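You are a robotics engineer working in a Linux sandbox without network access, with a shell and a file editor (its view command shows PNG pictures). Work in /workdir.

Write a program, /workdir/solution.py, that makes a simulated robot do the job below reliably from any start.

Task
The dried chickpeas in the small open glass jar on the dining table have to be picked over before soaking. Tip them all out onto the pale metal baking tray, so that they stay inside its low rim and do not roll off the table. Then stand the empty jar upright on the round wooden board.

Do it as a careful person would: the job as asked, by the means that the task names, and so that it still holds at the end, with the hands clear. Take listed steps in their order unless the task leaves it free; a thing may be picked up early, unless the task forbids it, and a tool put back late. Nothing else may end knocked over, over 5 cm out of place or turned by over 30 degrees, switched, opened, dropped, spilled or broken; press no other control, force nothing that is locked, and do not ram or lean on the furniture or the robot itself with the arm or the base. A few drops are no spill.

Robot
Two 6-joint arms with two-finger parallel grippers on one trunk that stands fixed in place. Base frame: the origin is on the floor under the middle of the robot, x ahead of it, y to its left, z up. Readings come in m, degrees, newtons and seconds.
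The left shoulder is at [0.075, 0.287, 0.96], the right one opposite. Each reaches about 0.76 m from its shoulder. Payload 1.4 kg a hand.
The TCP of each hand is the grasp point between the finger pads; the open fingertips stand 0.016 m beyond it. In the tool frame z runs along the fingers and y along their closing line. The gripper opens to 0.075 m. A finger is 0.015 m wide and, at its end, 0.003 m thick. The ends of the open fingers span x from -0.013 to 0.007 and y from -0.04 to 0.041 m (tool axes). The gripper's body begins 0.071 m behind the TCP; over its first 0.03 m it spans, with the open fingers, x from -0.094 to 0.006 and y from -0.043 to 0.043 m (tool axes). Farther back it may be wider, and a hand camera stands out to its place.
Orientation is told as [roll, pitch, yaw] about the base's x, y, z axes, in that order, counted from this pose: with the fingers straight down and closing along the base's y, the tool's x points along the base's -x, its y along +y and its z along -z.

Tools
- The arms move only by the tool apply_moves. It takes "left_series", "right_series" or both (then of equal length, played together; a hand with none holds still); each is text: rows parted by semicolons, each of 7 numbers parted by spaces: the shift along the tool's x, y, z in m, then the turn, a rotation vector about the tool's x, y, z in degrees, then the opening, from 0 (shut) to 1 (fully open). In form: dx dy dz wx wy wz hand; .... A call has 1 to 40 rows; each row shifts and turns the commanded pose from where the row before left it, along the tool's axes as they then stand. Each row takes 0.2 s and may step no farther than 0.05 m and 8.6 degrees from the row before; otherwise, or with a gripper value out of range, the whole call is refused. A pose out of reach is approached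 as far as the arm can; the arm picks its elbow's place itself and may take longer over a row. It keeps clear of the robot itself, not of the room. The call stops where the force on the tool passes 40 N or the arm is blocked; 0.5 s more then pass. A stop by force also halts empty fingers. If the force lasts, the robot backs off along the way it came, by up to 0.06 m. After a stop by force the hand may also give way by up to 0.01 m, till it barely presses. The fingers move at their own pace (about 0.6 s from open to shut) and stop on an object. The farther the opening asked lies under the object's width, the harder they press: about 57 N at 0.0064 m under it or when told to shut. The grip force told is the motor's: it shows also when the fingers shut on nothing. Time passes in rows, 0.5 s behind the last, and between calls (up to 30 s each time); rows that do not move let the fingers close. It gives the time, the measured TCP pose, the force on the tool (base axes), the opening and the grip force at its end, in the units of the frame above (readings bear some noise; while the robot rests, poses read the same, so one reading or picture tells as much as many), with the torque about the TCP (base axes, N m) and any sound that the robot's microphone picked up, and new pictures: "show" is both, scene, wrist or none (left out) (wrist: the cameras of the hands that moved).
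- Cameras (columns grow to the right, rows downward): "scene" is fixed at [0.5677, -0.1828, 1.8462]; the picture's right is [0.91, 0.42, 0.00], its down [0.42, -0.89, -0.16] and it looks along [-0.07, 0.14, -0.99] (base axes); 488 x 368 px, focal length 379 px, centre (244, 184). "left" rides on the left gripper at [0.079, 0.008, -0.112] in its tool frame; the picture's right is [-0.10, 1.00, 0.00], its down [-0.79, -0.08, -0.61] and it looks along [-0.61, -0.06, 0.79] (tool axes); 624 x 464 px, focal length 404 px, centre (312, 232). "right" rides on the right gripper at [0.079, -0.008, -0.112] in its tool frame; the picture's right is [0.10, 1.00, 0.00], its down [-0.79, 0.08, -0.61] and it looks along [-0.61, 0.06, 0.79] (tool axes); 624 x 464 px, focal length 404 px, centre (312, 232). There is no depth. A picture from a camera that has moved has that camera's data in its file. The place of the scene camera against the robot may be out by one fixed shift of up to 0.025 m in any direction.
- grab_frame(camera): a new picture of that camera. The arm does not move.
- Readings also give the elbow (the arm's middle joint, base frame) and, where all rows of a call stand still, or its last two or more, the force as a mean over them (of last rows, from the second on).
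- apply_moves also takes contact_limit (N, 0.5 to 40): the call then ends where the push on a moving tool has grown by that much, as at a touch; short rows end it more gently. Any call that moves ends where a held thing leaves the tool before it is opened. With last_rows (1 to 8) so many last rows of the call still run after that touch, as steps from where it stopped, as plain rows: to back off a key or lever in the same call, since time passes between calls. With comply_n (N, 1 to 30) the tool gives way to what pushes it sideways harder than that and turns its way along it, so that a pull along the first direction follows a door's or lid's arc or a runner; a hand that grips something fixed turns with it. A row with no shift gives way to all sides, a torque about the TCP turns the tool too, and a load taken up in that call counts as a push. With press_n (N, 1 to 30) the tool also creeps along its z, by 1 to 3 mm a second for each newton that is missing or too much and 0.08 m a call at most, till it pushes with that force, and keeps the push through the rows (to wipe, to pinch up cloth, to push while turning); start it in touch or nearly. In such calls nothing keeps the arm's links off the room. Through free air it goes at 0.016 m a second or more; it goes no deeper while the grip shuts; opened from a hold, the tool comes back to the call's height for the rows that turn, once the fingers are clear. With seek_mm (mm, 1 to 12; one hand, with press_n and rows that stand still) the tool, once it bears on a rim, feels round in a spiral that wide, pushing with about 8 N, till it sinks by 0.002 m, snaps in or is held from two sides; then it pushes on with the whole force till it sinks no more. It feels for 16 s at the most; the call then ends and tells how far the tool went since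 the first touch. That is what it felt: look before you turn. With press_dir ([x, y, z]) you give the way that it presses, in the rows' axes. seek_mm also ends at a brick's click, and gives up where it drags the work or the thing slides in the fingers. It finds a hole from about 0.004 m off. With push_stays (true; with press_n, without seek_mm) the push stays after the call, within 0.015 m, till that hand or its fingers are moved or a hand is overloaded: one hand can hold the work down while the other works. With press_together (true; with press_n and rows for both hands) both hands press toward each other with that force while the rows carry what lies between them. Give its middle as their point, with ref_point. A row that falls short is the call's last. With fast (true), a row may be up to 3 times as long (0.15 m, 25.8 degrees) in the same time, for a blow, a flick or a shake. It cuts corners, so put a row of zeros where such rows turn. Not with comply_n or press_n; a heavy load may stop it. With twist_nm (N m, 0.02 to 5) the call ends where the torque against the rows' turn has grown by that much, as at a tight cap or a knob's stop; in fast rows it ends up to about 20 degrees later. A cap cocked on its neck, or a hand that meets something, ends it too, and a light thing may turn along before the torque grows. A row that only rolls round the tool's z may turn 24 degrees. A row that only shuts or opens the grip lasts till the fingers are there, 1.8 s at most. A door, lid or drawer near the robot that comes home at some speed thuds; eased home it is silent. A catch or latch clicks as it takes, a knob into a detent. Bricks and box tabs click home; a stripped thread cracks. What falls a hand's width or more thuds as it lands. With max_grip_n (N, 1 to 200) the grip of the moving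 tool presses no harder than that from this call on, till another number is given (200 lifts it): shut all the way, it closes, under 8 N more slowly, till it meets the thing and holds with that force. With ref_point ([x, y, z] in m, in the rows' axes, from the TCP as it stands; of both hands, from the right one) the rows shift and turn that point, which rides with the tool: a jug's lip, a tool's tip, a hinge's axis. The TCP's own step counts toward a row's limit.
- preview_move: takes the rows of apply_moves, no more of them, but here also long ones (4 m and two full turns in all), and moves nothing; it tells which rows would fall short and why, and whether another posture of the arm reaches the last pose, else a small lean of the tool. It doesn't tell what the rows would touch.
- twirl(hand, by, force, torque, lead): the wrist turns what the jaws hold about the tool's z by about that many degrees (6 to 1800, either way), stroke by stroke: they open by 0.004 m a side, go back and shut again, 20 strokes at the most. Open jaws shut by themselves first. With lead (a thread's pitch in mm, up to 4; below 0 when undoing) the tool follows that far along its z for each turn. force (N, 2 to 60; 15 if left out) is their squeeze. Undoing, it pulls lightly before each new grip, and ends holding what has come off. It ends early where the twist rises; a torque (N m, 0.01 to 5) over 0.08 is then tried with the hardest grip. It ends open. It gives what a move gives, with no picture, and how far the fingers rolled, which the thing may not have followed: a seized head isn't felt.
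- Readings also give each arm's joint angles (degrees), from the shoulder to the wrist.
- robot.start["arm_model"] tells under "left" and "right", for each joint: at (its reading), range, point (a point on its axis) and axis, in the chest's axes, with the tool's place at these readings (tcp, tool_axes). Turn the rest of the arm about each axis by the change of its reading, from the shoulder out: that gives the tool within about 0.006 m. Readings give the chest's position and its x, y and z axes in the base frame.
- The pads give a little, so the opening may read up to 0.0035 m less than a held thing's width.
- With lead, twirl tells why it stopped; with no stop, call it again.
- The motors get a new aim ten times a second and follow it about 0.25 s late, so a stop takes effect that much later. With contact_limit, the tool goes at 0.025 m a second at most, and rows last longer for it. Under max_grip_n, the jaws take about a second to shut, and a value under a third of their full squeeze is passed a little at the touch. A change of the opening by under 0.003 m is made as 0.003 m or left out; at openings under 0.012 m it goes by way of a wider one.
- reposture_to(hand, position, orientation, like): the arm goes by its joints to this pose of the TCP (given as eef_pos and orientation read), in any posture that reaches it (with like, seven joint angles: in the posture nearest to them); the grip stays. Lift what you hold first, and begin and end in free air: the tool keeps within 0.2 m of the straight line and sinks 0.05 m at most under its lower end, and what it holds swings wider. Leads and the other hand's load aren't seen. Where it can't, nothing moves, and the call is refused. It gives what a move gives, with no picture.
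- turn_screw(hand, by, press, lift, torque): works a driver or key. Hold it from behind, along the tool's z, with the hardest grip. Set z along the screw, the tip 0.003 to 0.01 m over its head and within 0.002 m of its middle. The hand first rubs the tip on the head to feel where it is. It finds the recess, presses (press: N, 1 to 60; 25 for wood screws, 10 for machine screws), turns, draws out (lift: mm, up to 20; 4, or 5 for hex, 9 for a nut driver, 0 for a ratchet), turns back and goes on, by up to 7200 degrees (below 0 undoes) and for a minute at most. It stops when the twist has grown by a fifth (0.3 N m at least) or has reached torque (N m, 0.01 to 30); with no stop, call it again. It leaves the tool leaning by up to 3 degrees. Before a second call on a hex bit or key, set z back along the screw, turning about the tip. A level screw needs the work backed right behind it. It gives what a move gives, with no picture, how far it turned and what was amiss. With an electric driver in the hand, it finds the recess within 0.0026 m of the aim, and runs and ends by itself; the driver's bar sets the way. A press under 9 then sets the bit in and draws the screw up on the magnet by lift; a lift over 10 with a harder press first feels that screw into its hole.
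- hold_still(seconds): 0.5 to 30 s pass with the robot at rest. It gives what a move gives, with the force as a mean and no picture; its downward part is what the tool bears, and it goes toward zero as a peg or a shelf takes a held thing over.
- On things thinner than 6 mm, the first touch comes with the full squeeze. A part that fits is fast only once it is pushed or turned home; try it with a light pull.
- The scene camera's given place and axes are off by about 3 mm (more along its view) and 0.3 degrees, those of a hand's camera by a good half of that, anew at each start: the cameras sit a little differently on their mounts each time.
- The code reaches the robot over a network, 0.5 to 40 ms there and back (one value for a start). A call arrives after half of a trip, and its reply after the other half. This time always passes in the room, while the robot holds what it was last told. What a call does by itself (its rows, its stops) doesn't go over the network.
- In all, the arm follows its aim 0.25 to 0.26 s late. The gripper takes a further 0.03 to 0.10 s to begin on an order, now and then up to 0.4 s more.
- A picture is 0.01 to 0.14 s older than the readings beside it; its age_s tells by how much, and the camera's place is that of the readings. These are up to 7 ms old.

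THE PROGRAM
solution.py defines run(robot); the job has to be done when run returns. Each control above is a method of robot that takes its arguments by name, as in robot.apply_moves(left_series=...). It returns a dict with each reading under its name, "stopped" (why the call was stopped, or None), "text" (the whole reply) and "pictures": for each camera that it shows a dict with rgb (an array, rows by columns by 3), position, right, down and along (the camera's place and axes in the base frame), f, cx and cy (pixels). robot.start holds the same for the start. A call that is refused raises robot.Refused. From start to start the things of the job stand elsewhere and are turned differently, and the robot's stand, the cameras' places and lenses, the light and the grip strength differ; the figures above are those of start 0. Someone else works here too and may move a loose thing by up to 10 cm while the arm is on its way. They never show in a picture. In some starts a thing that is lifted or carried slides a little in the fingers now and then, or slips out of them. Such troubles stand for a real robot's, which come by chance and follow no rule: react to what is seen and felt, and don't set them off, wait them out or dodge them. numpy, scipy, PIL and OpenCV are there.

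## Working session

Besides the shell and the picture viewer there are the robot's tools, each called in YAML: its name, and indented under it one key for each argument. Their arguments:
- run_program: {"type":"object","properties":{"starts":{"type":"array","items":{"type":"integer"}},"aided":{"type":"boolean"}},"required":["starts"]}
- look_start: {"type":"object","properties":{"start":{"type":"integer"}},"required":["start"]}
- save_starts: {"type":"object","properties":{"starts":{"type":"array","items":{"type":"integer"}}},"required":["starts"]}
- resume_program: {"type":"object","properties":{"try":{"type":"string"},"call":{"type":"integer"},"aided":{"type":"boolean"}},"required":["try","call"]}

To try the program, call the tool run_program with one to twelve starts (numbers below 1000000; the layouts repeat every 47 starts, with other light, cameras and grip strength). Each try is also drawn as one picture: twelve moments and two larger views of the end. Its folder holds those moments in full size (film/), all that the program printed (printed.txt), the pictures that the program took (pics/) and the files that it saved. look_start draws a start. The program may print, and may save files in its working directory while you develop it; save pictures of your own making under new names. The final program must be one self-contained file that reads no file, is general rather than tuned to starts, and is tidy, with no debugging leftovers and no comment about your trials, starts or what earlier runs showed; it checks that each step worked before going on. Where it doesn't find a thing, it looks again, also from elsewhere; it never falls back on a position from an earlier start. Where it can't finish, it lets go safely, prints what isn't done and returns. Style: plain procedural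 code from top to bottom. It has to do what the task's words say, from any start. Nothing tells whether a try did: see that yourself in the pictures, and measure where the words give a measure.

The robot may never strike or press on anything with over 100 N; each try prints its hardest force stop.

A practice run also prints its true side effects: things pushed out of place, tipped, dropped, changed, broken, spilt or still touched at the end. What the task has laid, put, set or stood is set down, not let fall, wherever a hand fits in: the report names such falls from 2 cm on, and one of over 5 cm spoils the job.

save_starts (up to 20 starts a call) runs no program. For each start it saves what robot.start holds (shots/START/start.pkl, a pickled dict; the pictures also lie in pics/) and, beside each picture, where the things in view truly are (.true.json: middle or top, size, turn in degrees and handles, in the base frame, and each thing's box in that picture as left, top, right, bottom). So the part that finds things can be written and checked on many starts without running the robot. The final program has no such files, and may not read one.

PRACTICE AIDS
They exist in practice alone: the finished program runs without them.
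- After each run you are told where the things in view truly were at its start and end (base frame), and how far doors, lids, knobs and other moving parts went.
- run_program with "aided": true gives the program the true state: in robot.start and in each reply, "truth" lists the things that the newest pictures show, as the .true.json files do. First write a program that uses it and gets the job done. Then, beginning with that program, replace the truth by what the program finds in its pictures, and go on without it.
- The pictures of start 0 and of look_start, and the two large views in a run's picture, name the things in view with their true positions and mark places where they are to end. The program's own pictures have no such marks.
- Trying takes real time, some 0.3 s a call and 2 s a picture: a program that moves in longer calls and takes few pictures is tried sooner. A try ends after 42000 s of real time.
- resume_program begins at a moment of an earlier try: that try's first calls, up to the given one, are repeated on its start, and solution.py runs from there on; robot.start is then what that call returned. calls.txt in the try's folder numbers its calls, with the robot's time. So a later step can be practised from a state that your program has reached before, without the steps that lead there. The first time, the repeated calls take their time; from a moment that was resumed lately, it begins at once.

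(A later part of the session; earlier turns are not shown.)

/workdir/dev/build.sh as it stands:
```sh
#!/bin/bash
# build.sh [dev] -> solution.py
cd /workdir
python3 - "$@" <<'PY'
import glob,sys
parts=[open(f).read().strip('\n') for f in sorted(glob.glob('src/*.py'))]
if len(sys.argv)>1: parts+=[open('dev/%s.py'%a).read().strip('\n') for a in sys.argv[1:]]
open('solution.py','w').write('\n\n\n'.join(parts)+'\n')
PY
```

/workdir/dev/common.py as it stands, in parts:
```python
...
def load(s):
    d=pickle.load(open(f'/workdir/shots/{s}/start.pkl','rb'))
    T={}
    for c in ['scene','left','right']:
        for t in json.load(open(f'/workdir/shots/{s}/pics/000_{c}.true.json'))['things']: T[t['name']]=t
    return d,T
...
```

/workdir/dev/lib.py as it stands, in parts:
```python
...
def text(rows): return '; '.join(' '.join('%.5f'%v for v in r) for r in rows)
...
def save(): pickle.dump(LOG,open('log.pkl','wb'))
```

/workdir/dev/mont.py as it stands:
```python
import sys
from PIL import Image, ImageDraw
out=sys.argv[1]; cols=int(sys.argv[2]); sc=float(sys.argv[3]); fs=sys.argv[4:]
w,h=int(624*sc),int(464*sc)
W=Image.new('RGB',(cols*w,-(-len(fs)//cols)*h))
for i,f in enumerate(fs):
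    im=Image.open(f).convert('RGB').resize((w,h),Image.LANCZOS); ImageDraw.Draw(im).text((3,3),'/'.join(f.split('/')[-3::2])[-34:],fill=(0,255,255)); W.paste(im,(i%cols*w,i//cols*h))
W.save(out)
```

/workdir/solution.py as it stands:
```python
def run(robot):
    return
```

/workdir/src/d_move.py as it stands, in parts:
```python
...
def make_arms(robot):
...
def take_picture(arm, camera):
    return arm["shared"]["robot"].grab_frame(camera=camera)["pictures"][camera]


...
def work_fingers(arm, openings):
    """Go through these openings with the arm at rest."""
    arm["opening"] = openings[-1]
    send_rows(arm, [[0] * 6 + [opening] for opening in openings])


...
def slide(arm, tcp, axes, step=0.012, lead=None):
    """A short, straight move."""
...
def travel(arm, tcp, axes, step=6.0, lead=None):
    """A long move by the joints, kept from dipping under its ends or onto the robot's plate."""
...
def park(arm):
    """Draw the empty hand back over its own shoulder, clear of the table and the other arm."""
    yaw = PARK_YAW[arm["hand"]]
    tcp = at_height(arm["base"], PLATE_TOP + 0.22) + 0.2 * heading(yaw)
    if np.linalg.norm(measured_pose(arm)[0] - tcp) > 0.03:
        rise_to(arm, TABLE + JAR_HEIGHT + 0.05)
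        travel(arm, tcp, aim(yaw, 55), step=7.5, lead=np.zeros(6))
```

View /workdir/runs/011_start10/film.png

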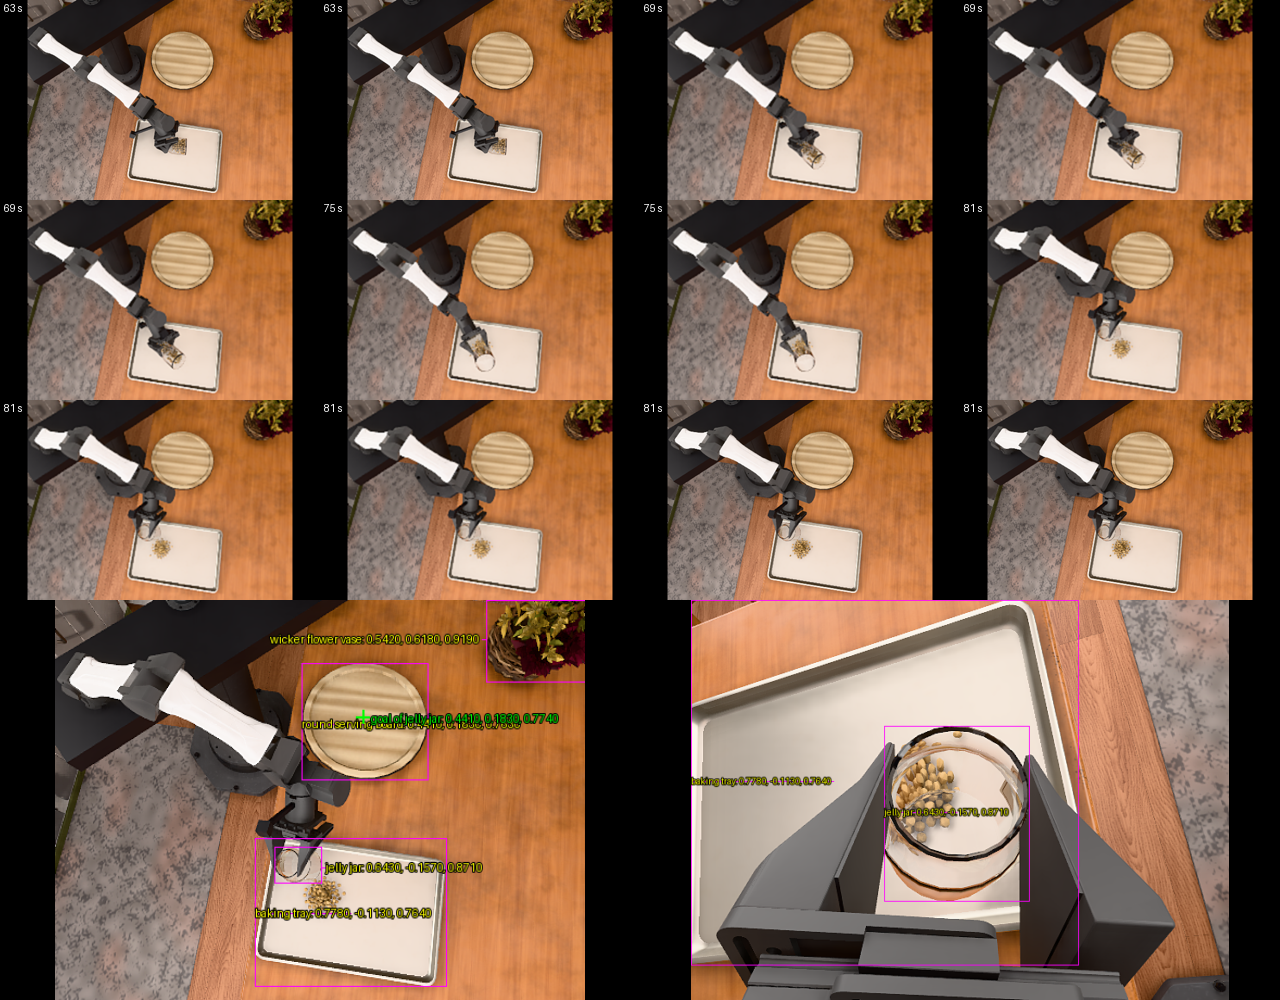

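```bash
cd /workdir/runs; python3 - <<'E'
from PIL import Image,ImageDraw
W=Image.new('RGB',(1500,1000))
for i,r in enumerate(['008','011','015','016','018','017']):
    a=Image.open(r+'_start10/film.png').convert('RGB')
    im=a.crop((230,810,430,990)).resize((500,450),Image.LANCZOS); ImageDraw.Draw(im).text((3,3),r,fill=(0,0,255)); W.paste(im,(i%3*500,i//3*500))
W.save('/tmp/m.png')
E
```

```text
(no output)
```

View /tmp/m.png

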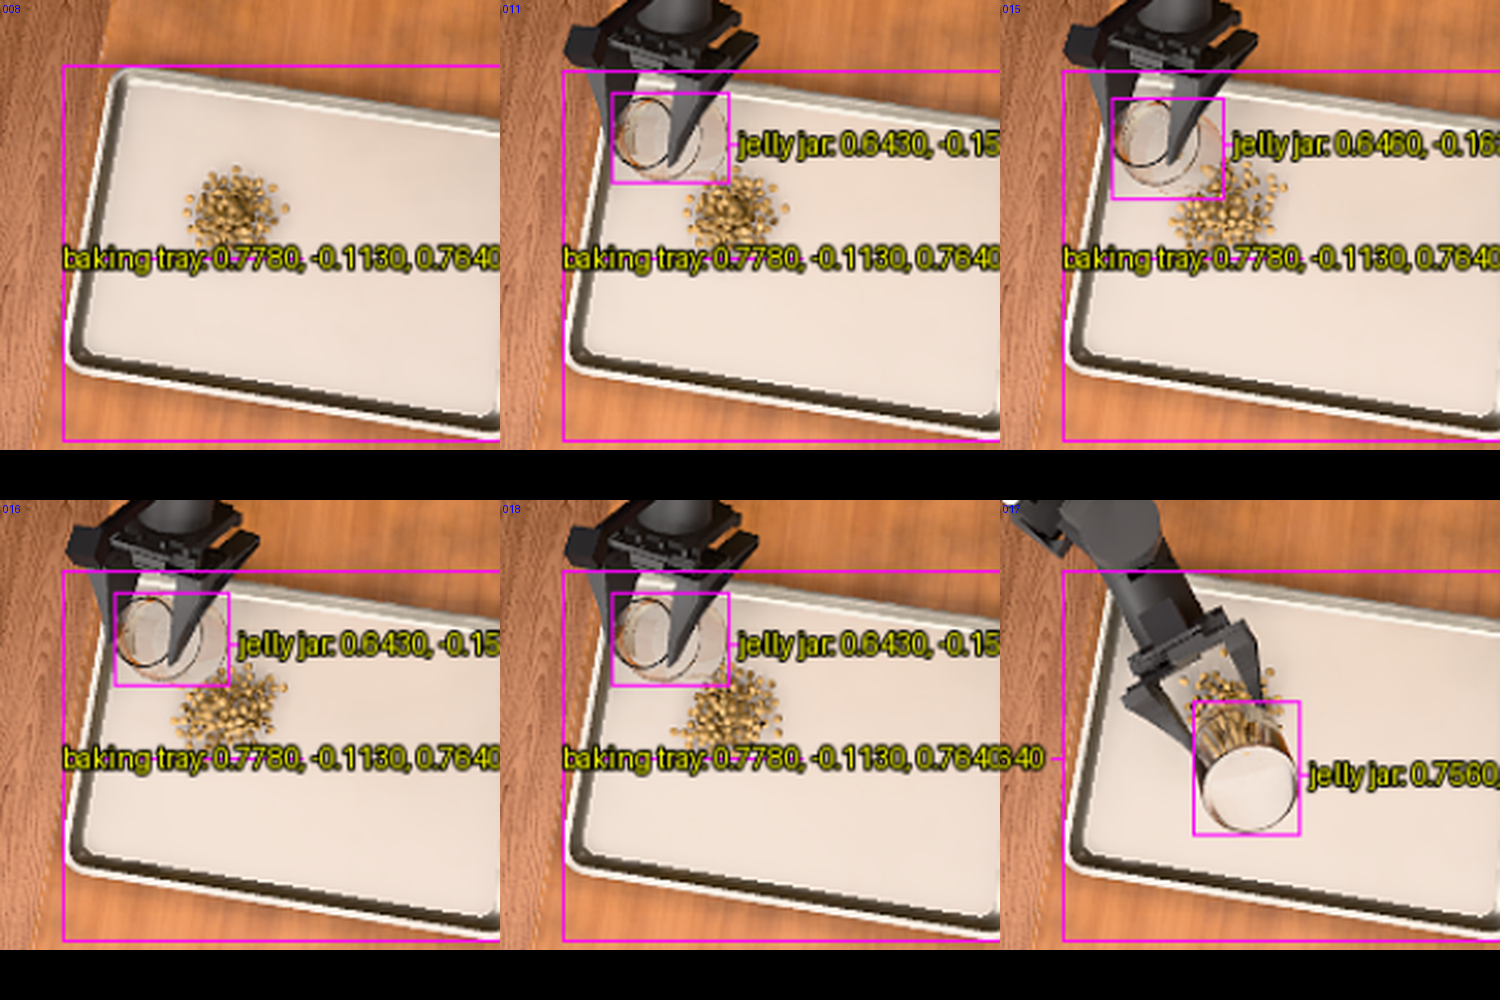

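```bash
cd /workdir; dev/build.sh; cat >> solution.py <<'E'


def run(robot):
    import pickle
    d = pickle.load(open("/workdir/shots/10/start.pkl", "rb"))
    robot.start["arm_model"] = d["arm_model"]
    arms = make_arms(robot)
    arm = arms["right"]
    heap = np.array([0.712, -0.158, TABLE + 0.003])
    yaw = 12
    travel(arm, heap + [-0.06, 0, 0.13], aim(yaw, 40))
    slide(arm, heap + [-0.07, -0.01, 0.06], aim(yaw, 35), lead=lag(arm))
    take_picture(arm, "right")
    slide(arm, heap + [-0.07, 0.04, 0.06], aim(yaw, 35), lead=lag(arm))
    take_picture(arm, "right")
    work_fingers(arm, [0.15])
    for z in (0.04, 0.03, 0.022):
        for dy in (-0.04, 0.03):
            slide(arm, heap + [-0.01, dy, z], aim(yaw, 45), 0.006, lead=lag(arm))
    slide(arm, heap + [-0.07, -0.01, 0.08], aim(yaw, 35), lead=lag(arm))
    work_fingers(arm, [1])
    take_picture(arm, "right")
    park(arm)
E
```

```text
(no output)
```

resume_program:
  try: "008_start10"
  call: 107

```text
start 10: the program ran to its end; ended at 191 s after 17 calls; force stops 0; side effects: none; picture: runs/020_start10/film.png
truly, at the start (base frame, m): jelly jar middle [0.484, -0.07, 0.8], turned -56.0 degrees; baking tray middle [0.778, -0.113, 0.764], turned 45.0 degrees; round serving board middle [0.441, 0.183, 0.763], turned -132.0 degrees
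truly, at the end (base frame, m): jelly jar middle [0.446, 0.189, 0.816], turned -42.0 degrees; baking tray middle [0.778, -0.114, 0.764], turned 45.0 degrees; round serving board middle [0.441, 0.183, 0.763], turned -132.0 degrees; wicker flower vase middle [0.542, 0.618, 0.919], turned 45.0 degrees
```

```bash
cd /workdir/runs; ls 020_start10/pics | grep png | tr '\n' ' '; python3 ../dev/mont.py /tmp/m.png 2 1.1 $(ls 020_start10/pics/*_right.png | tail -3) 008_start10/pics/081_right.png
```

```text
139_right.png 141_right.png 153_right.png 
```

View /tmp/m.png

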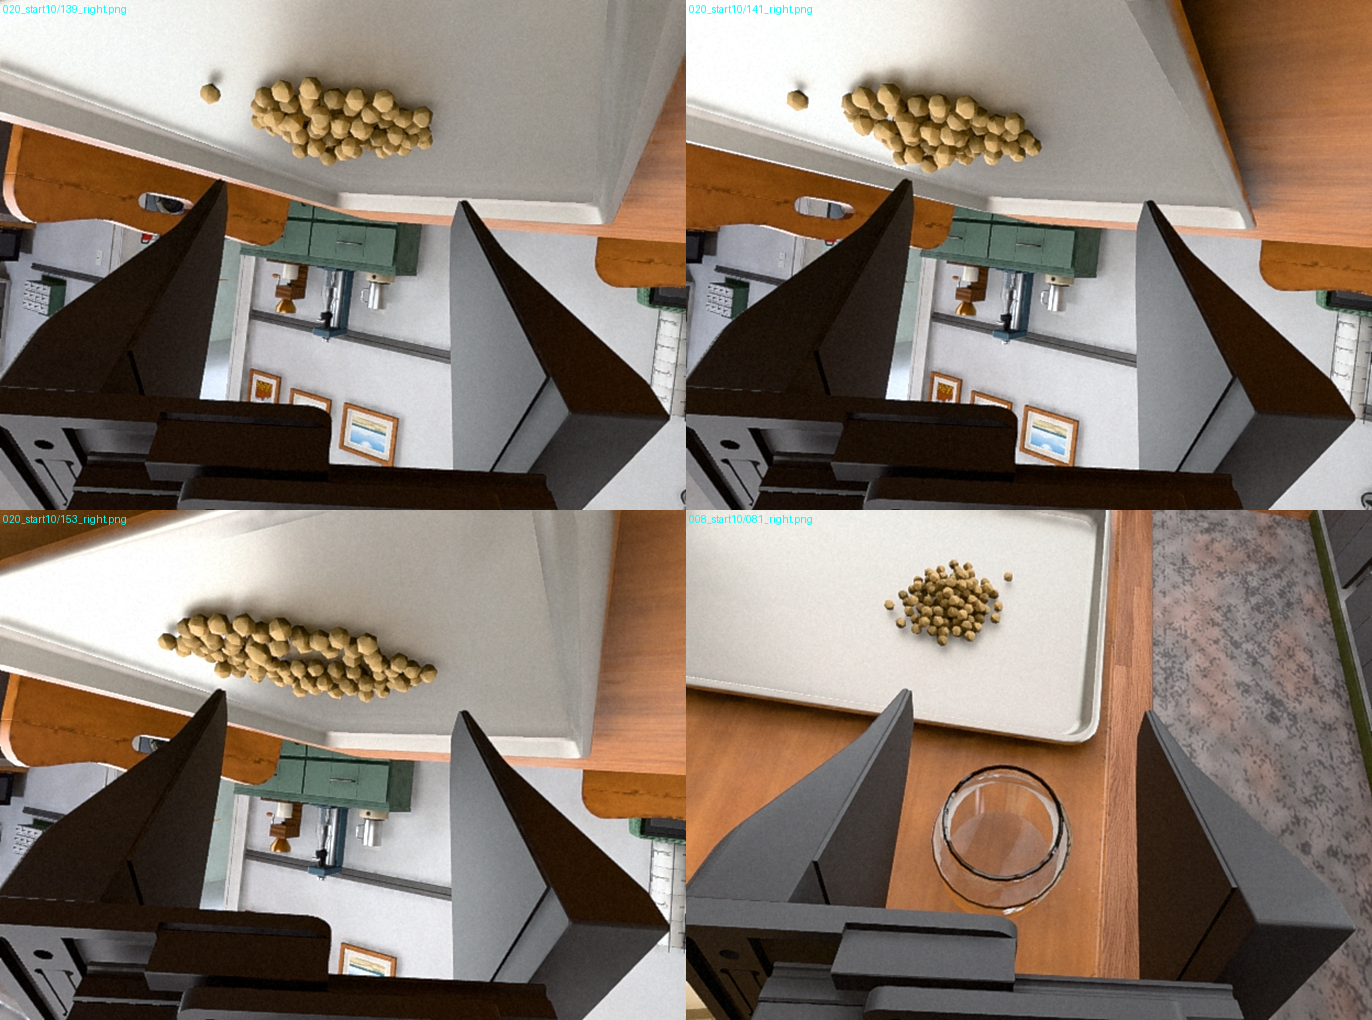

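```bash
cd /workdir; printf 'def run(robot):\n    return\n' > solution.py
```

```text
(no output)
```

resume_program:
  try: "008_start10"
  call: 107

```text
start 10: the program ran to its end; ended at 151 s after 0 calls; force stops 0; side effects: something was spilt; picture: runs/021_start10/film.png
truly, at the start (base frame, m): jelly jar middle [0.484, -0.07, 0.8], turned -56.0 degrees; baking tray middle [0.778, -0.113, 0.764], turned 45.0 degrees; round serving board middle [0.441, 0.183, 0.763], turned -132.0 degrees
truly, at the end (base frame, m): jelly jar middle [0.446, 0.189, 0.816], turned -42.0 degrees; baking tray middle [0.778, -0.113, 0.764], turned 45.0 degrees; round serving board middle [0.441, 0.183, 0.763], turned -132.0 degrees; wicker flower vase middle [0.542, 0.618, 0.919], turned 45.0 degrees
```

```bash
cd /workdir/runs; grep -B22 -A14 "out of the right" 008_start28/trace.txt | cut -c1-170; echo ======; grep -B8 -A8 "elsewhere" 008_start41/trace.txt | cut -c1-170; echo =====; grep -B6 -A24 "left the tool;" 008_start44/trace.txt | cut -c1-170 | head -60; grep -h HELD 008_*/trace.txt | awk '{print}' | cut -c1-90 | head -70
```

```text
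    tray [ 0.7539 -0.1541] yaw 45 score 0.81
    board [0.519 0.189] yaw 0 score 1.00
    pea guesses [array([ 0.584, -0.038])]
    mouth guesses [array([ 0.584, -0.038])]
    guess [ 0.584 -0.038]
 == PICK right 152.0 [ 0.584 -0.038]
[4]  t 13.5 right x30 at [ 0.5866 -0.0407  0.9334] w 0.0751 gf 0 F [2.0, 3.9, 0.4]
[5] grab_frame right TRUE jar [0.575, -0.032, 0.8]
   ring [ 0.5797 -0.0328  0.8484] axis [0.02 0.05 1.  ] sup 0.97
    sight [ 0.5811 -0.0295  0.8487] off [ -5.5  11.2 -84.7]
[6]  t 15.4 right x5 at [ 0.5847 -0.032   0.8796] w 0.0751 gf 0 F [0.1, 0.1, 4.2]
[7] grab_frame right TRUE jar [0.575, -0.032, 0.8]
   ring [ 0.5815 -0.0274  0.8489] axis [0.04 0.04 1.  ] sup 0.96
    sight [ 0.5823 -0.0262  0.849 ] off [ -2.4   5.8 -30.6]
[8]  t 16.3 right x1 at [ 0.585  -0.0293  0.8756] w 0.0751 gf 0 F [-1.2, -1.7, 0.9]
[9] grab_frame right TRUE jar [0.575, -0.032, 0.8]
   ring [ 0.5819 -0.0268  0.8493] axis [0.05 0.03 1.  ] sup 0.99
    sight [ 0.5827 -0.0259  0.8493] off [ -2.3   3.4 -26.3]
[10]  t 17.8 right x4 at [ 0.5847 -0.0287  0.8459] w 0.0751 gf 0 F [-2.1, -3.2, 1.8]
[11] grab_frame right TRUE jar [0.575, -0.032, 0.8]
   ring [ 0.5839 -0.0249  0.8483] axis [0.03 0.04 1.  ] sup 0.93
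[12]  t 20.1 right x6 at [ 0.5853 -0.0265  0.8464] w 0.0543 gf 60 F [-0.3, -0.4, 1.5]
Taking the job up again: a pose is out of the right arm's reach
[13]  t 21.8 right x6 at [ 0.5444 -0.0582  0.8548] w 0.0543 gf 59 F [7.0, 9.2, -5.3]
 == SET [ 0.544 -0.054  0.755]
[14] grab_frame right TRUE jar [0.533, -0.062, 0.807]
   ring [ 0.5436 -0.0552  0.8586] axis [0.12 0.04 0.99] sup 0.85
   HELD mouth [ 2.1 -1.4 -4.2] depth 3.7 pitch 154 tilt 6 true-read [-6. -6. -7.]
[15]  t 22.7 right x1 at [ 0.543  -0.0593  0.8555] w 0.0543 gf 60 F [5.6, 5.6, -4.0]
[16]  t 23.8 right x3 at [ 0.5439 -0.057   0.8587] w 0.0543 gf 60 F [-0.7, -0.4, -3.0]
[17]  t 24.7 right x2 at [ 0.5442 -0.0555  0.8589] w 0.0543 gf 60 F [-1.5, -3.6, -1.7]
[18]  t 25.6 right x2 at [ 0.5453 -0.0545  0.8586] w 0.0543 gf 59 F [0.1, 0.5, 0.1]
[19]  t 26.3 right x1 at [ 0.5448 -0.0546  0.8593] w 0.0543 gf 60 F [2.4, 2.6, -2.7]
[20]  t 28.8 right x5 at [ 0.5459 -0.0549  0.864 ] w 0.0751 gf 0 F [1.6, 1.5, -2.0]
[21]  t 30.5 right x6 at [ 0.545  -0.0576  0.9483] w 0.0751 gf 0 F [-1.6, -4.2, -2.4]
[22] grab_frame right TRUE jar [0.534, -0.055, 0.8]
   ring [ 0.5377 -0.0558  0.8517] axis [0.05 0.03 1.  ] sup 0.99
======
 == PICK left 60.0 [ 0.4678 -0.0036]
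[57]  t 85.0 left x15 at [0.4368 0.0204 0.9271] w 0.0750 gf 0 F [-6.1, 5.1, -2.7]
[58] grab_frame left TRUE jar [0.46, 0.005, 0.8]
   ring [ 0.4598 -0.0123  0.8593] axis [-0.04  0.06  1.  ] sup 0.78
    sight [ 0.4579 -0.0092  0.8572] off [ 21.1 -29.6 -69.9]
[59]  t 86.8 left x4 at [ 0.4526 -0.0034  0.8894] w 0.0750 gf 0 F [-0.8, 0.4, 2.1]
[60] grab_frame left TRUE jar [0.531, -0.025, 0.8]
   ring [ 0.5284 -0.044   0.8632] axis [-0.05  0.05  1.  ] sup 0.51
Taking the job up again: the jar stands elsewhere
[61]  t 87.9 left x2 at [ 0.4499 -0.0008  0.8979] w 0.0750 gf 0 F [-0.4, 0.4, -2.7]
[62]  t 92.0 left x18 at [0.2577 0.334  1.1079] w 0.0750 gf 0 F [-0.1, -2.1, -2.5]
[63] grab_frame scene TRUE jar [0.531, -0.025, 0.8]
    tray [ 0.5734 -0.2412] yaw 0 score 0.72
    board [0.6529 0.1673] yaw 0 score 1.00
    carry 3.9 ('left', 60.0, array([0.6183, 0.1873, 0.771 ]))
 == PICK left 60.0 [ 0.5273 -0.0426]
[64]  t 96.6 left x19 at [ 0.5001 -0.0198  0.9291] w 0.0750 gf 0 F [-8.7, 6.4, -2.4]
=====
   ring [ 0.214  -0.2263  0.8452] axis [ 0.04 -0.01  1.  ] sup 0.82
    sight [ 0.2151 -0.2268  0.8453] off [  2.2   1.2 -33.1]
[8]  t 14.2 right x5 at [ 0.2159 -0.2266  0.8468] w 0.0750 gf 0 F [0.2, 1.0, 1.8]
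[9] grab_frame right TRUE jar [0.213, -0.229, 0.8]
   ring [ 0.215  -0.2264  0.8447] axis [ 0.02 -0.    1.  ] sup 0.85
[10]  t 16.8 right x6 at [ 0.2141 -0.2269  0.8456] w 0.0552 gf 54 F [-0.5, -0.9, 0.6]
[11]  t 18.8 right x4 at [ 0.2101 -0.2269  0.8787] w 0.0000 gf 37 F [0.0, 0.4, -0.1] STOPPED stopped in row 4 (right hand): the held thing left the tool; the commanded po
Taking the job up again: the right arm was stopped: stopped in row 4 (right hand): the held thing left the tool; the commanded pose is now the measured one
[12]  t 19.6 right x1 at [ 0.2075 -0.2273  0.8894] w 0.0000 gf 38 F [0.2, -1.4, -2.1]
[13]  t 20.7 right x1 at [ 0.2078 -0.2273  0.8902] w 0.0750 gf 0 F [-0.6, -1.3, -2.0]
[14]  t 21.6 right x2 at [ 0.2083 -0.2272  0.9104] w 0.0750 gf 0 F [-0.9, -1.3, -2.4]
[15]  t 25.5 right x16 at [ 0.1608 -0.476   1.1088] w 0.0750 gf 0 F [0.7, -1.8, 1.5]
[16] grab_frame scene TRUE jar [0.211, -0.23, 0.8]
    tray [ 0.3574 -0.5354] yaw -0 score 0.98
    board [ 0.437  -0.1277] yaw 0 score 1.00
    pea guesses [array([ 0.2 , -0.23])]
    mouth guesses [array([ 0.1961, -0.2369])]
    guess [ 0.2  -0.23]
    carry 2.0 ('right', 90.0, array([ 0.288, -0.31 ,  0.755]))
 == PICK right 90.0 [ 0.2  -0.23]
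[17]  t 30.5 right x21 at [ 0.2014 -0.2275  0.9402] w 0.0750 gf 0 F [3.5, -1.3, 2.8]
[18] grab_frame right TRUE jar [0.211, -0.23, 0.8]
   ring [ 0.2086 -0.2267  0.8457] axis [ 0.04 -0.03  1.  ] sup 0.94
    sight [ 0.2115 -0.2288  0.846 ] off [ 10.1  -1.3 -94.2]
[19]  t 32.5 right x5 at [ 0.2114 -0.2309  0.8796] w 0.0750 gf 0 F [0.3, 0.6, 2.3]
[20] grab_frame right TRUE jar [0.211, -0.23, 0.8]
   ring [ 0.2115 -0.2278  0.8451] axis [ 0.04 -0.01  1.  ] sup 0.83
    sight [ 0.2126 -0.2283  0.845 ] off [  1.2   2.6 -34.6]
[21]  t 34.2 right x5 at [ 0.2123 -0.2304  0.8466] w 0.0750 gf 0 F [0.4, 0.6, 1.5]
[22] grab_frame right TRUE jar [0.211, -0.23, 0.8]
   ring [ 0.2127 -0.2277  0.8448] axis [ 0.03 -0.01  1.  ] sup 0.83
[23]  t 37.0 right x6 at [ 0.2119 -0.2293  0.8457] w 0.0549 gf 54 F [2.0, -0.4, 0.7]
   HELD mouth [-0.3  0.4 -5.2] depth 1.9 pitch 155 tilt 9 true-read [-9. -6. -9.]
   HELD mouth [ 0.5  0.5 -5.1] depth 2.5 pitch 156 tilt 25 true-read [-7. -5. -4.]
   HELD mouth [-0.6  0.3 -4.2] depth 1.3 pitch 154 tilt 99 true-read [-10.  -3.  10.]
   HELD mouth [-1.3  0.1 -4.8] depth 0.9 pitch 154 tilt 153 true-read [-15.  -7.  20.]
   HELD mouth [-0.3  0.7 -5. ] depth 1.9 pitch 155 tilt 28 true-read [-6. -5. -2.]
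   HELD mouth [ 0.2  0.6 -5.9] depth 2.6 pitch 156 tilt 6 true-read [ -8.  -7. -11.]
   HELD mouth [-0.5  0.8  0.5] depth -0.2 pitch 61 tilt 1 true-read [-6.  4. -2.]
   HELD mouth [ 2.6  0.6 -3.3] depth 1.5 pitch 59 tilt 1 true-read [-0. -3. -2.]
   HELD mouth [ 1.9 -0.3 -5.4] depth 4.1 pitch 153 tilt 5 true-read [ 8. -5. -7.]
   HELD mouth [ 3.2 -0.6 -6.2] depth 5.5 pitch 155 tilt 26 true-read [  5.  -3. -12.]
   HELD mouth [ 1.2 -1.  -5.3] depth 3.5 pitch 153 tilt 99 true-read [  2.   3. -14.]
   HELD mouth [ 0.7 -1.2 -5. ] depth 2.9 pitch 152 tilt 152 true-read [ 12.   0. -14.]
   HELD mouth [ 2.6 -0.4 -6. ] depth 4.9 pitch 154 tilt 30 true-read [  6.  -3. -12.]
   HELD mouth [ 2.3 -0.1 -6.3] depth 4.8 pitch 154 tilt 10 true-read [ 9. -7. -9.]
   HELD mouth [-1.3  0.6 10.1] depth -6.1 pitch 44 tilt 8 true-read [-3.  5.  2.]
   HELD mouth [-1.3  0.6 10.1] depth -6.1 pitch 44 tilt 5 true-read [-6.  1.  4.]
   HELD mouth [-0.8 -0.3 -0.5] depth -0.5 pitch 157 tilt 7 true-read [-5.  4. -1.]
   HELD mouth [-1.2 -0.6  1.7] depth -1.8 pitch 157 tilt 25 true-read [-5.  1.  6.]
   HELD mouth [-2.2 -0.5  1.4] depth -2.5 pitch 155 tilt 98 true-read [-7.  3.  8.]
   HELD mouth [-1.  -0.7  1.1] depth -1.3 pitch 156 tilt 152 true-read [-11.   0.   6.]
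   HELD mouth [-1.4 -0.4  0.3] depth -1.4 pitch 157 tilt 28 true-read [-5.  3.  6.]
   HELD mouth [-0.5 -0.6 -0.2] depth -0.3 pitch 157 tilt 6 true-read [-4.  4.  1.]
   HELD mouth [ 0.6 -1.1 -0.6] depth 0.3 pitch 61 tilt 5 true-read [ -4.  18. -12.]
   HELD mouth [ 1.7  0.1 -1.7] depth 0.6 pitch 61 tilt 6 true-read [ -7.   5. -11.]
   HELD mouth [ 1.3  1.2 -1.2] depth 0.7 pitch 70 tilt 3 true-read [ 0. -6. -1.]
   HELD mouth [0.7 1.1 0.5] depth -0.8 pitch 71 tilt 2 true-read [-1. -4.  1.]
   HELD mouth [-0.5  0.3 -3.8] depth 1.2 pitch 155 tilt 4 true-read [-5.  6.  1.]
   HELD mouth [-1.9  0.6 -7.1] depth 2.2 pitch 148 tilt 20 true-read [-1.  5. -0.]
   HELD mouth [-3.4 -0.1 -5.8] depth 0.7 pitch 144 tilt 89 true-read [-2.  6.  2.]
   HELD mouth [-4.5 -0.5 -5.4] depth -0.3 pitch 143 tilt 143 true-read [-8.  1.  5.]
   HELD mouth [-2.4  0.8 -6.6] depth 1.6 pitch 146 tilt 22 true-read [-1.  4. -0.]
   HELD mouth [-2.3  0.5 -7.1] depth 2.0 pitch 146 tilt 6 true-read [-2.  5. -1.]
   HELD mouth [ 1.5  1.3 -0.2] depth -0.3 pitch 71 tilt 3 true-read [ 0. -4.  1.]
   HELD mouth [ 2.2  1.4 -1.1] depth 0.3 pitch 70 tilt 2 true-read [ 2. -2.  2.]
   HELD mouth [ 2.1 -1.4 -4.2] depth 3.7 pitch 154 tilt 6 true-read [-6. -6. -7.]
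   HELD mouth [ 0.7 -1.5 -5.1] depth 3.0 pitch 153 tilt 3 true-read [-8. -3. -5.]
   HELD mouth [ 2.1 -1.3 -6.3] depth 4.6 pitch 155 tilt 26 true-read [-5. -2. -5.]
   HELD mouth [ 0.3 -0.4 -4.8] depth 2.5 pitch 153 tilt 100 true-read [-5.  1.  7.]
   HELD mouth [ 1.2 -0.2 -4.8] depth 3.2 pitch 153 tilt 154 true-read [-11.  -0.  13.]
   HELD mouth [ 1.8 -1.1 -6.3] depth 4.3 pitch 155 tilt 30 true-read [-4. -2. -4.]
   HELD mouth [ 1.4 -1.4 -6. ] depth 3.8 pitch 155 tilt 5 true-read [-6. -3. -6.]
   HELD mouth [ 0.9  0.  -2.5] depth 1.8 pitch 60 tilt 3 true-read [  2.   8. -10.]
   HELD mouth [ 0.9  0.  -2.5] depth 1.8 pitch 60 tilt 3 true-read [-2.  2. -9.]
   HELD mouth [-7.1  0.4  1. ] depth -6.7 pitch 152 tilt 3 true-read [-3.  3. -7.]
   HELD mouth [-8.5  0.5  1.6] depth -8.2 pitch 152 tilt 25 true-read [-2.  4. -2.]
   HELD mouth [-7.8  0.3  1.8] depth -7.6 pitch 148 tilt 96 true-read [-3.  1.  2.]
   HELD mouth [-7.5 -0.2  1. ] depth -6.7 pitch 146 tilt 148 true-read [-4.  1.  2.]
   HELD mouth [-8.6 -0.1  1.6] depth -7.5 pitch 138 tilt 23 true-read [-3.  5. -3.]
   HELD mouth [-13.1  -0.1   4.7] depth -12.2 pitch 131 tilt 10 true-read [ 1. -2. -5.]
   HELD mouth [1.3 1.9 1.1] depth -1.4 pitch 77 tilt 7 true-read [  0. -11.  -1.]
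   HELD mouth [0.5 2.7 0.3] depth -0.3 pitch 80 tilt 5 true-read [-0. -5.  1.]
   HELD mouth [ 0.9 -1.2 -5.8] depth 3.2 pitch 155 tilt 6 true-read [-7. 10. -4.]
   HELD mouth [-0.1 -0.9 -5.3] depth 2.2 pitch 154 tilt 24 true-read [-3.  6.  3.]
   HELD mouth [-2.3 -0.1 -3.3] depth -0.5 pitch 152 tilt 97 true-read [-5.  4. 12.]
   HELD mouth [-0.4 -0.5 -4.4] depth 1.6 pitch 154 tilt 152 true-read [-14.   5.  17.]
   HELD mouth [-0.6 -1.5 -5.2] depth 1.8 pitch 154 tilt 28 true-read [-3.  5.  5.]
   HELD mouth [-0.3 -1.5 -5.5] depth 2.2 pitch 154 tilt 9 true-read [-6.  9. -1.]
   HELD mouth [ 0.7 -2.3 -1.2] depth 0.7 pitch 61 tilt 4 true-read [ -4.  16. -13.]
   HELD mouth [ 2.9 -1.7 -4. ] depth 2.0 pitch 59 tilt 2 true-read [ -6.   5. -13.]
   HELD mouth [-0.6  1.4  0.2] depth -0.2 pitch 90 tilt 2 true-read [ 1. -3. -1.]
   HELD mouth [-0.1  1.4  0.2] depth -0.2 pitch 90 tilt 2 true-read [ 0. -2. -0.]
   HELD mouth [ 0.8  0.8 -1.6] depth 1.4 pitch 154 tilt 5 true-read [ 2. -1.  1.]
   HELD mouth [ 1.6  0.9 -1.9] depth 2.3 pitch 153 tilt 24 true-read [-1. -2. -1.]
   HELD mouth [-11.1   1.5   6.6] depth -12.4 pitch 165 tilt 109 true-read [ -4. -10. -12.
   HELD mouth [-0.7  0.5  0.2] depth -0.8 pitch 149 tilt 147 true-read [-0.  3.  1.]
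   HELD mouth [ 1.4  1.1 -1.9] depth 2.1 pitch 153 tilt 26 true-read [-1. -3. -1.]
   HELD mouth [ 1.6  1.2 -2.2] depth 2.4 pitch 153 tilt 6 true-read [ 3. -6. -2.]
   HELD mouth [1.3 1.4 0.3] depth -0.5 pitch 80 tilt 1 true-read [-3. -1.  2.]
   HELD mouth [ 2.2  1.  -0.7] depth 0.3 pitch 79 tilt 1 true-read [ 0. -3.  0.]
```

```bash
cd /workdir/runs; sed -n '9,80p' 008_start41/trace.txt | cut -c1-150; cd 008_start41/pics; python3 ../../../dev/mont.py /tmp/m.png 3 0.8 $(ls *_right.png | sed -n '3,14p')
```

```text
 == PICK right 152.0 [0.408 0.15 ]
[4]  t 15.0 right x34 at [0.4123 0.1488 0.934 ] w 0.0750 gf 0 F [-0.2, -0.9, 0.0]
[5] grab_frame right TRUE jar [0.404, 0.154, 0.8]
   ring [0.4122 0.1474 0.8446] axis [ 0.01 -0.03  1.  ] sup 0.90
    sight [0.4129 0.1451 0.8447] off [  0.6  -3.7 -89.3]
[6]  t 16.9 right x5 at [0.4149 0.1468 0.8768] w 0.0750 gf 0 F [-0.1, 1.9, 2.8]
[7] grab_frame right TRUE jar [0.404, 0.154, 0.8]
   ring [0.4142 0.1446 0.8454] axis [ 0.04 -0.05  1.  ] sup 0.92
    sight [0.4148 0.1434 0.8455] off [ -0.1  -3.4 -31.3]
[8]  t 17.8 right x1 at [0.4172 0.1399 0.8626] w 0.0750 gf 0 F [0.5, 5.2, -0.9]
[9] grab_frame right TRUE jar [0.404, 0.154, 0.8]
   ring [0.4147 0.1441 0.8459] axis [ 0.03 -0.06  1.  ] sup 0.89
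    sight [0.415  0.1434 0.8457] off [ -2.2   3.5 -16.9]
[10]  t 19.3 right x4 at [0.4194 0.1429 0.845 ] w 0.0750 gf 0 F [-0.9, 3.4, 1.1]
[11] grab_frame right TRUE jar [0.404, 0.154, 0.8]
   ring [0.4142 0.1436 0.8455] axis [ 0.04 -0.05  1.  ] sup 0.86
[12]  t 20.1 right x1 at [0.4189 0.1428 0.8445] w 0.0750 gf 0 F [0.1, -3.4, 1.8]
[13] grab_frame right TRUE jar [0.404, 0.154, 0.8]
   ring [0.4138 0.1438 0.8453] axis [ 0.04 -0.05  1.  ] sup 0.86
[14]  t 21.0 right x1 at [0.4182 0.1418 0.8405] w 0.0750 gf 0 F [-1.8, -10.3, 3.1]
[15] grab_frame right TRUE jar [0.404, 0.154, 0.8]
   ring [0.4138 0.1436 0.8453] axis [ 0.04 -0.05  1.  ] sup 0.86
[16]  t 23.6 right x6 at [0.4181 0.1418 0.8439] w 0.0542 gf 55 F [-0.9, -3.3, 2.4]
[17]  t 24.9 right x4 at [0.4152 0.1378 0.8533] w 0.0542 gf 56 F [0.2, -1.6, -3.1]
[18]  t 25.6 right x1 at [0.4176 0.1409 0.8787] w 0.0542 gf 56 F [1.1, 3.6, -5.4]
[19] grab_frame right TRUE jar [0.402, 0.155, 0.834]
   ring [0.4134 0.143  0.8825] axis [ 0.09 -0.1   0.99] sup 0.82
   HELD mouth [ 0.9 -1.2 -5.8] depth 3.2 pitch 155 tilt 6 true-read [-7. 10. -4.]
   spot [ 0.6   -0.238] margin 0.132 25.0 152.5 True
[20]  t 30.6 right x18 at [ 0.5987 -0.2471  0.8872] w 0.0542 gf 55 F [8.8, 4.0, -3.3]
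[21] grab_frame scene TRUE jar [0.599, -0.22, 0.853]
    tray [ 0.5739 -0.2414] yaw 0 score 0.51
[22] grab_frame right TRUE jar [0.599, -0.22, 0.853]
   ring [ 0.5971 -0.2436  0.891 ] axis [-0.15 -0.41  0.9 ] sup 0.79
   HELD mouth [-0.1 -0.9 -5.3] depth 2.2 pitch 154 tilt 24 true-read [-3.  6.  3.]
[23]  t 32.2 right x4 at [ 0.594  -0.2479  0.8796] w 0.0542 gf 55 F [-2.5, -0.4, -3.4]
[24]  t 33.6 right x4 at [ 0.5921 -0.2504  0.8627] w 0.0542 gf 55 F [8.8, 3.8, -4.2]
[25]  t 34.9 right x4 at [ 0.5975 -0.244   0.8386] w 0.0542 gf 56 F [8.2, 2.9, -3.3]
[26]  t 36.2 right x4 at [ 0.6065 -0.2314  0.816 ] w 0.0542 gf 55 F [11.1, 2.8, -2.6]
[27]  t 37.6 right x4 at [ 0.6223 -0.2212  0.8082] w 0.0542 gf 55 F [2.7, 1.2, -2.0]
[28] grab_frame right TRUE jar [0.652, -0.188, 0.829]
   ring [ 0.6217 -0.2205  0.8121] axis [-0.8  -0.58 -0.13] sup 0.68
   HELD mouth [-2.3 -0.1 -3.3] depth -0.5 pitch 152 tilt 97 true-read [-5.  4. 12.]
[29]  t 39.2 right x5 at [ 0.6294 -0.2181  0.8033] w 0.0542 gf 56 F [3.4, 0.4, -1.4]
[30]  t 40.7 right x5 at [ 0.63   -0.2197  0.7944] w 0.0542 gf 54 F [6.0, -0.1, -4.0]
[31]  t 42.2 right x5 at [ 0.6306 -0.2219  0.8015] w 0.0542 gf 55 F [4.9, -0.2, -4.0]
[32]  t 43.8 right x5 at [ 0.6288 -0.2227  0.8218] w 0.0542 gf 55 F [2.6, 0.8, -4.1]
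[33]  t 45.3 right x5 at [ 0.627  -0.2235  0.84  ] w 0.0542 gf 56 F [6.0, 0.4, -5.7]
[34]  t 46.8 right x5 at [ 0.6259 -0.2245  0.8611] w 0.0542 gf 55 F [2.0, 1.5, -2.3]
[35]  t 48.3 right x5 at [ 0.6248 -0.2257  0.8815] w 0.0542 gf 55 F [0.7, 0.8, 0.8]
[36]  t 49.6 right x4 at [ 0.6248 -0.2257  0.8814] w 0.0542 gf 55 F [0.7, 0.0, 0.9]
[37] grab_frame right TRUE jar [0.626, -0.214, 0.939]
   ring [ 0.621  -0.228   0.8819] axis [-0.43 -0.18 -0.88] sup 0.83
   HELD mouth [-0.4 -0.5 -4.4] depth 1.6 pitch 154 tilt 152 true-read [-14.   5.  17.]
    PEAS False
[38]  t 55.3 right x25 at [ 0.6071 -0.2433  0.9087] w 0.0542 gf 55 F [4.6, 2.1, -0.6]
[39] grab_frame right TRUE jar [0.61, -0.215, 0.877]
   ring [ 0.6059 -0.2394  0.9124] axis [-0.2  -0.45  0.87] sup 0.78
   HELD mouth [-0.6 -1.5 -5.2] depth 1.8 pitch 154 tilt 28 true-read [-3.  5.  5.]
    carry 4.2 ('left', 60.0, array([0.6183, 0.1875, 0.771 ]))
[40]  t 58.6 right x13 at [ 0.4696 -0.006   0.884 ] w 0.0542 gf 55 F [-3.4, -11.0, 0.8]
 == SET [ 0.464 -0.006  0.755]
[41] grab_frame right TRUE jar [0.46, 0.014, 0.841]
   ring [ 0.4667 -0.002   0.8869] axis [ 0.01 -0.16  0.99] sup 0.82
   HELD mouth [-0.3 -1.5 -5.5] depth 2.2 pitch 154 tilt 9 true-read [-6.  9. -1.]
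[42]  t 59.4 right x1 at [ 0.4695 -0.0056  0.8845] w 0.0542 gf 55 F [-3.0, -5.1, -0.1]
[43]  t 60.5 right x3 at [ 0.4674 -0.0107  0.8591] w 0.0542 gf 55 F [-0.5, -3.2, -0.6]
[44]  t 61.5 right x2 at [ 0.4669 -0.0108  0.8547] w 0.0542 gf 55 F [-1.6, -3.7, 0.6]
[45]  t 62.4 right x2 at [ 0.4665 -0.0109  0.8482] w 0.0542 gf 55 F [-2.0, -4.6, 0.2]
[46]  t 63.3 right x2 at [ 0.4669 -0.0105  0.8456] w 0.0542 gf 55 F [-0.9, -3.2, 1.2]
[47]  t 64.2 right x2 at [ 0.4677 -0.0102  0.8453] w 0.0542 gf 55 F [-1.0, -3.3, 2.8]
[48]  t 65.2 right x2 at [ 0.4675 -0.0096  0.8448] w 0.0542 gf 54 F [-4.3, -6.1, 4.1]
```

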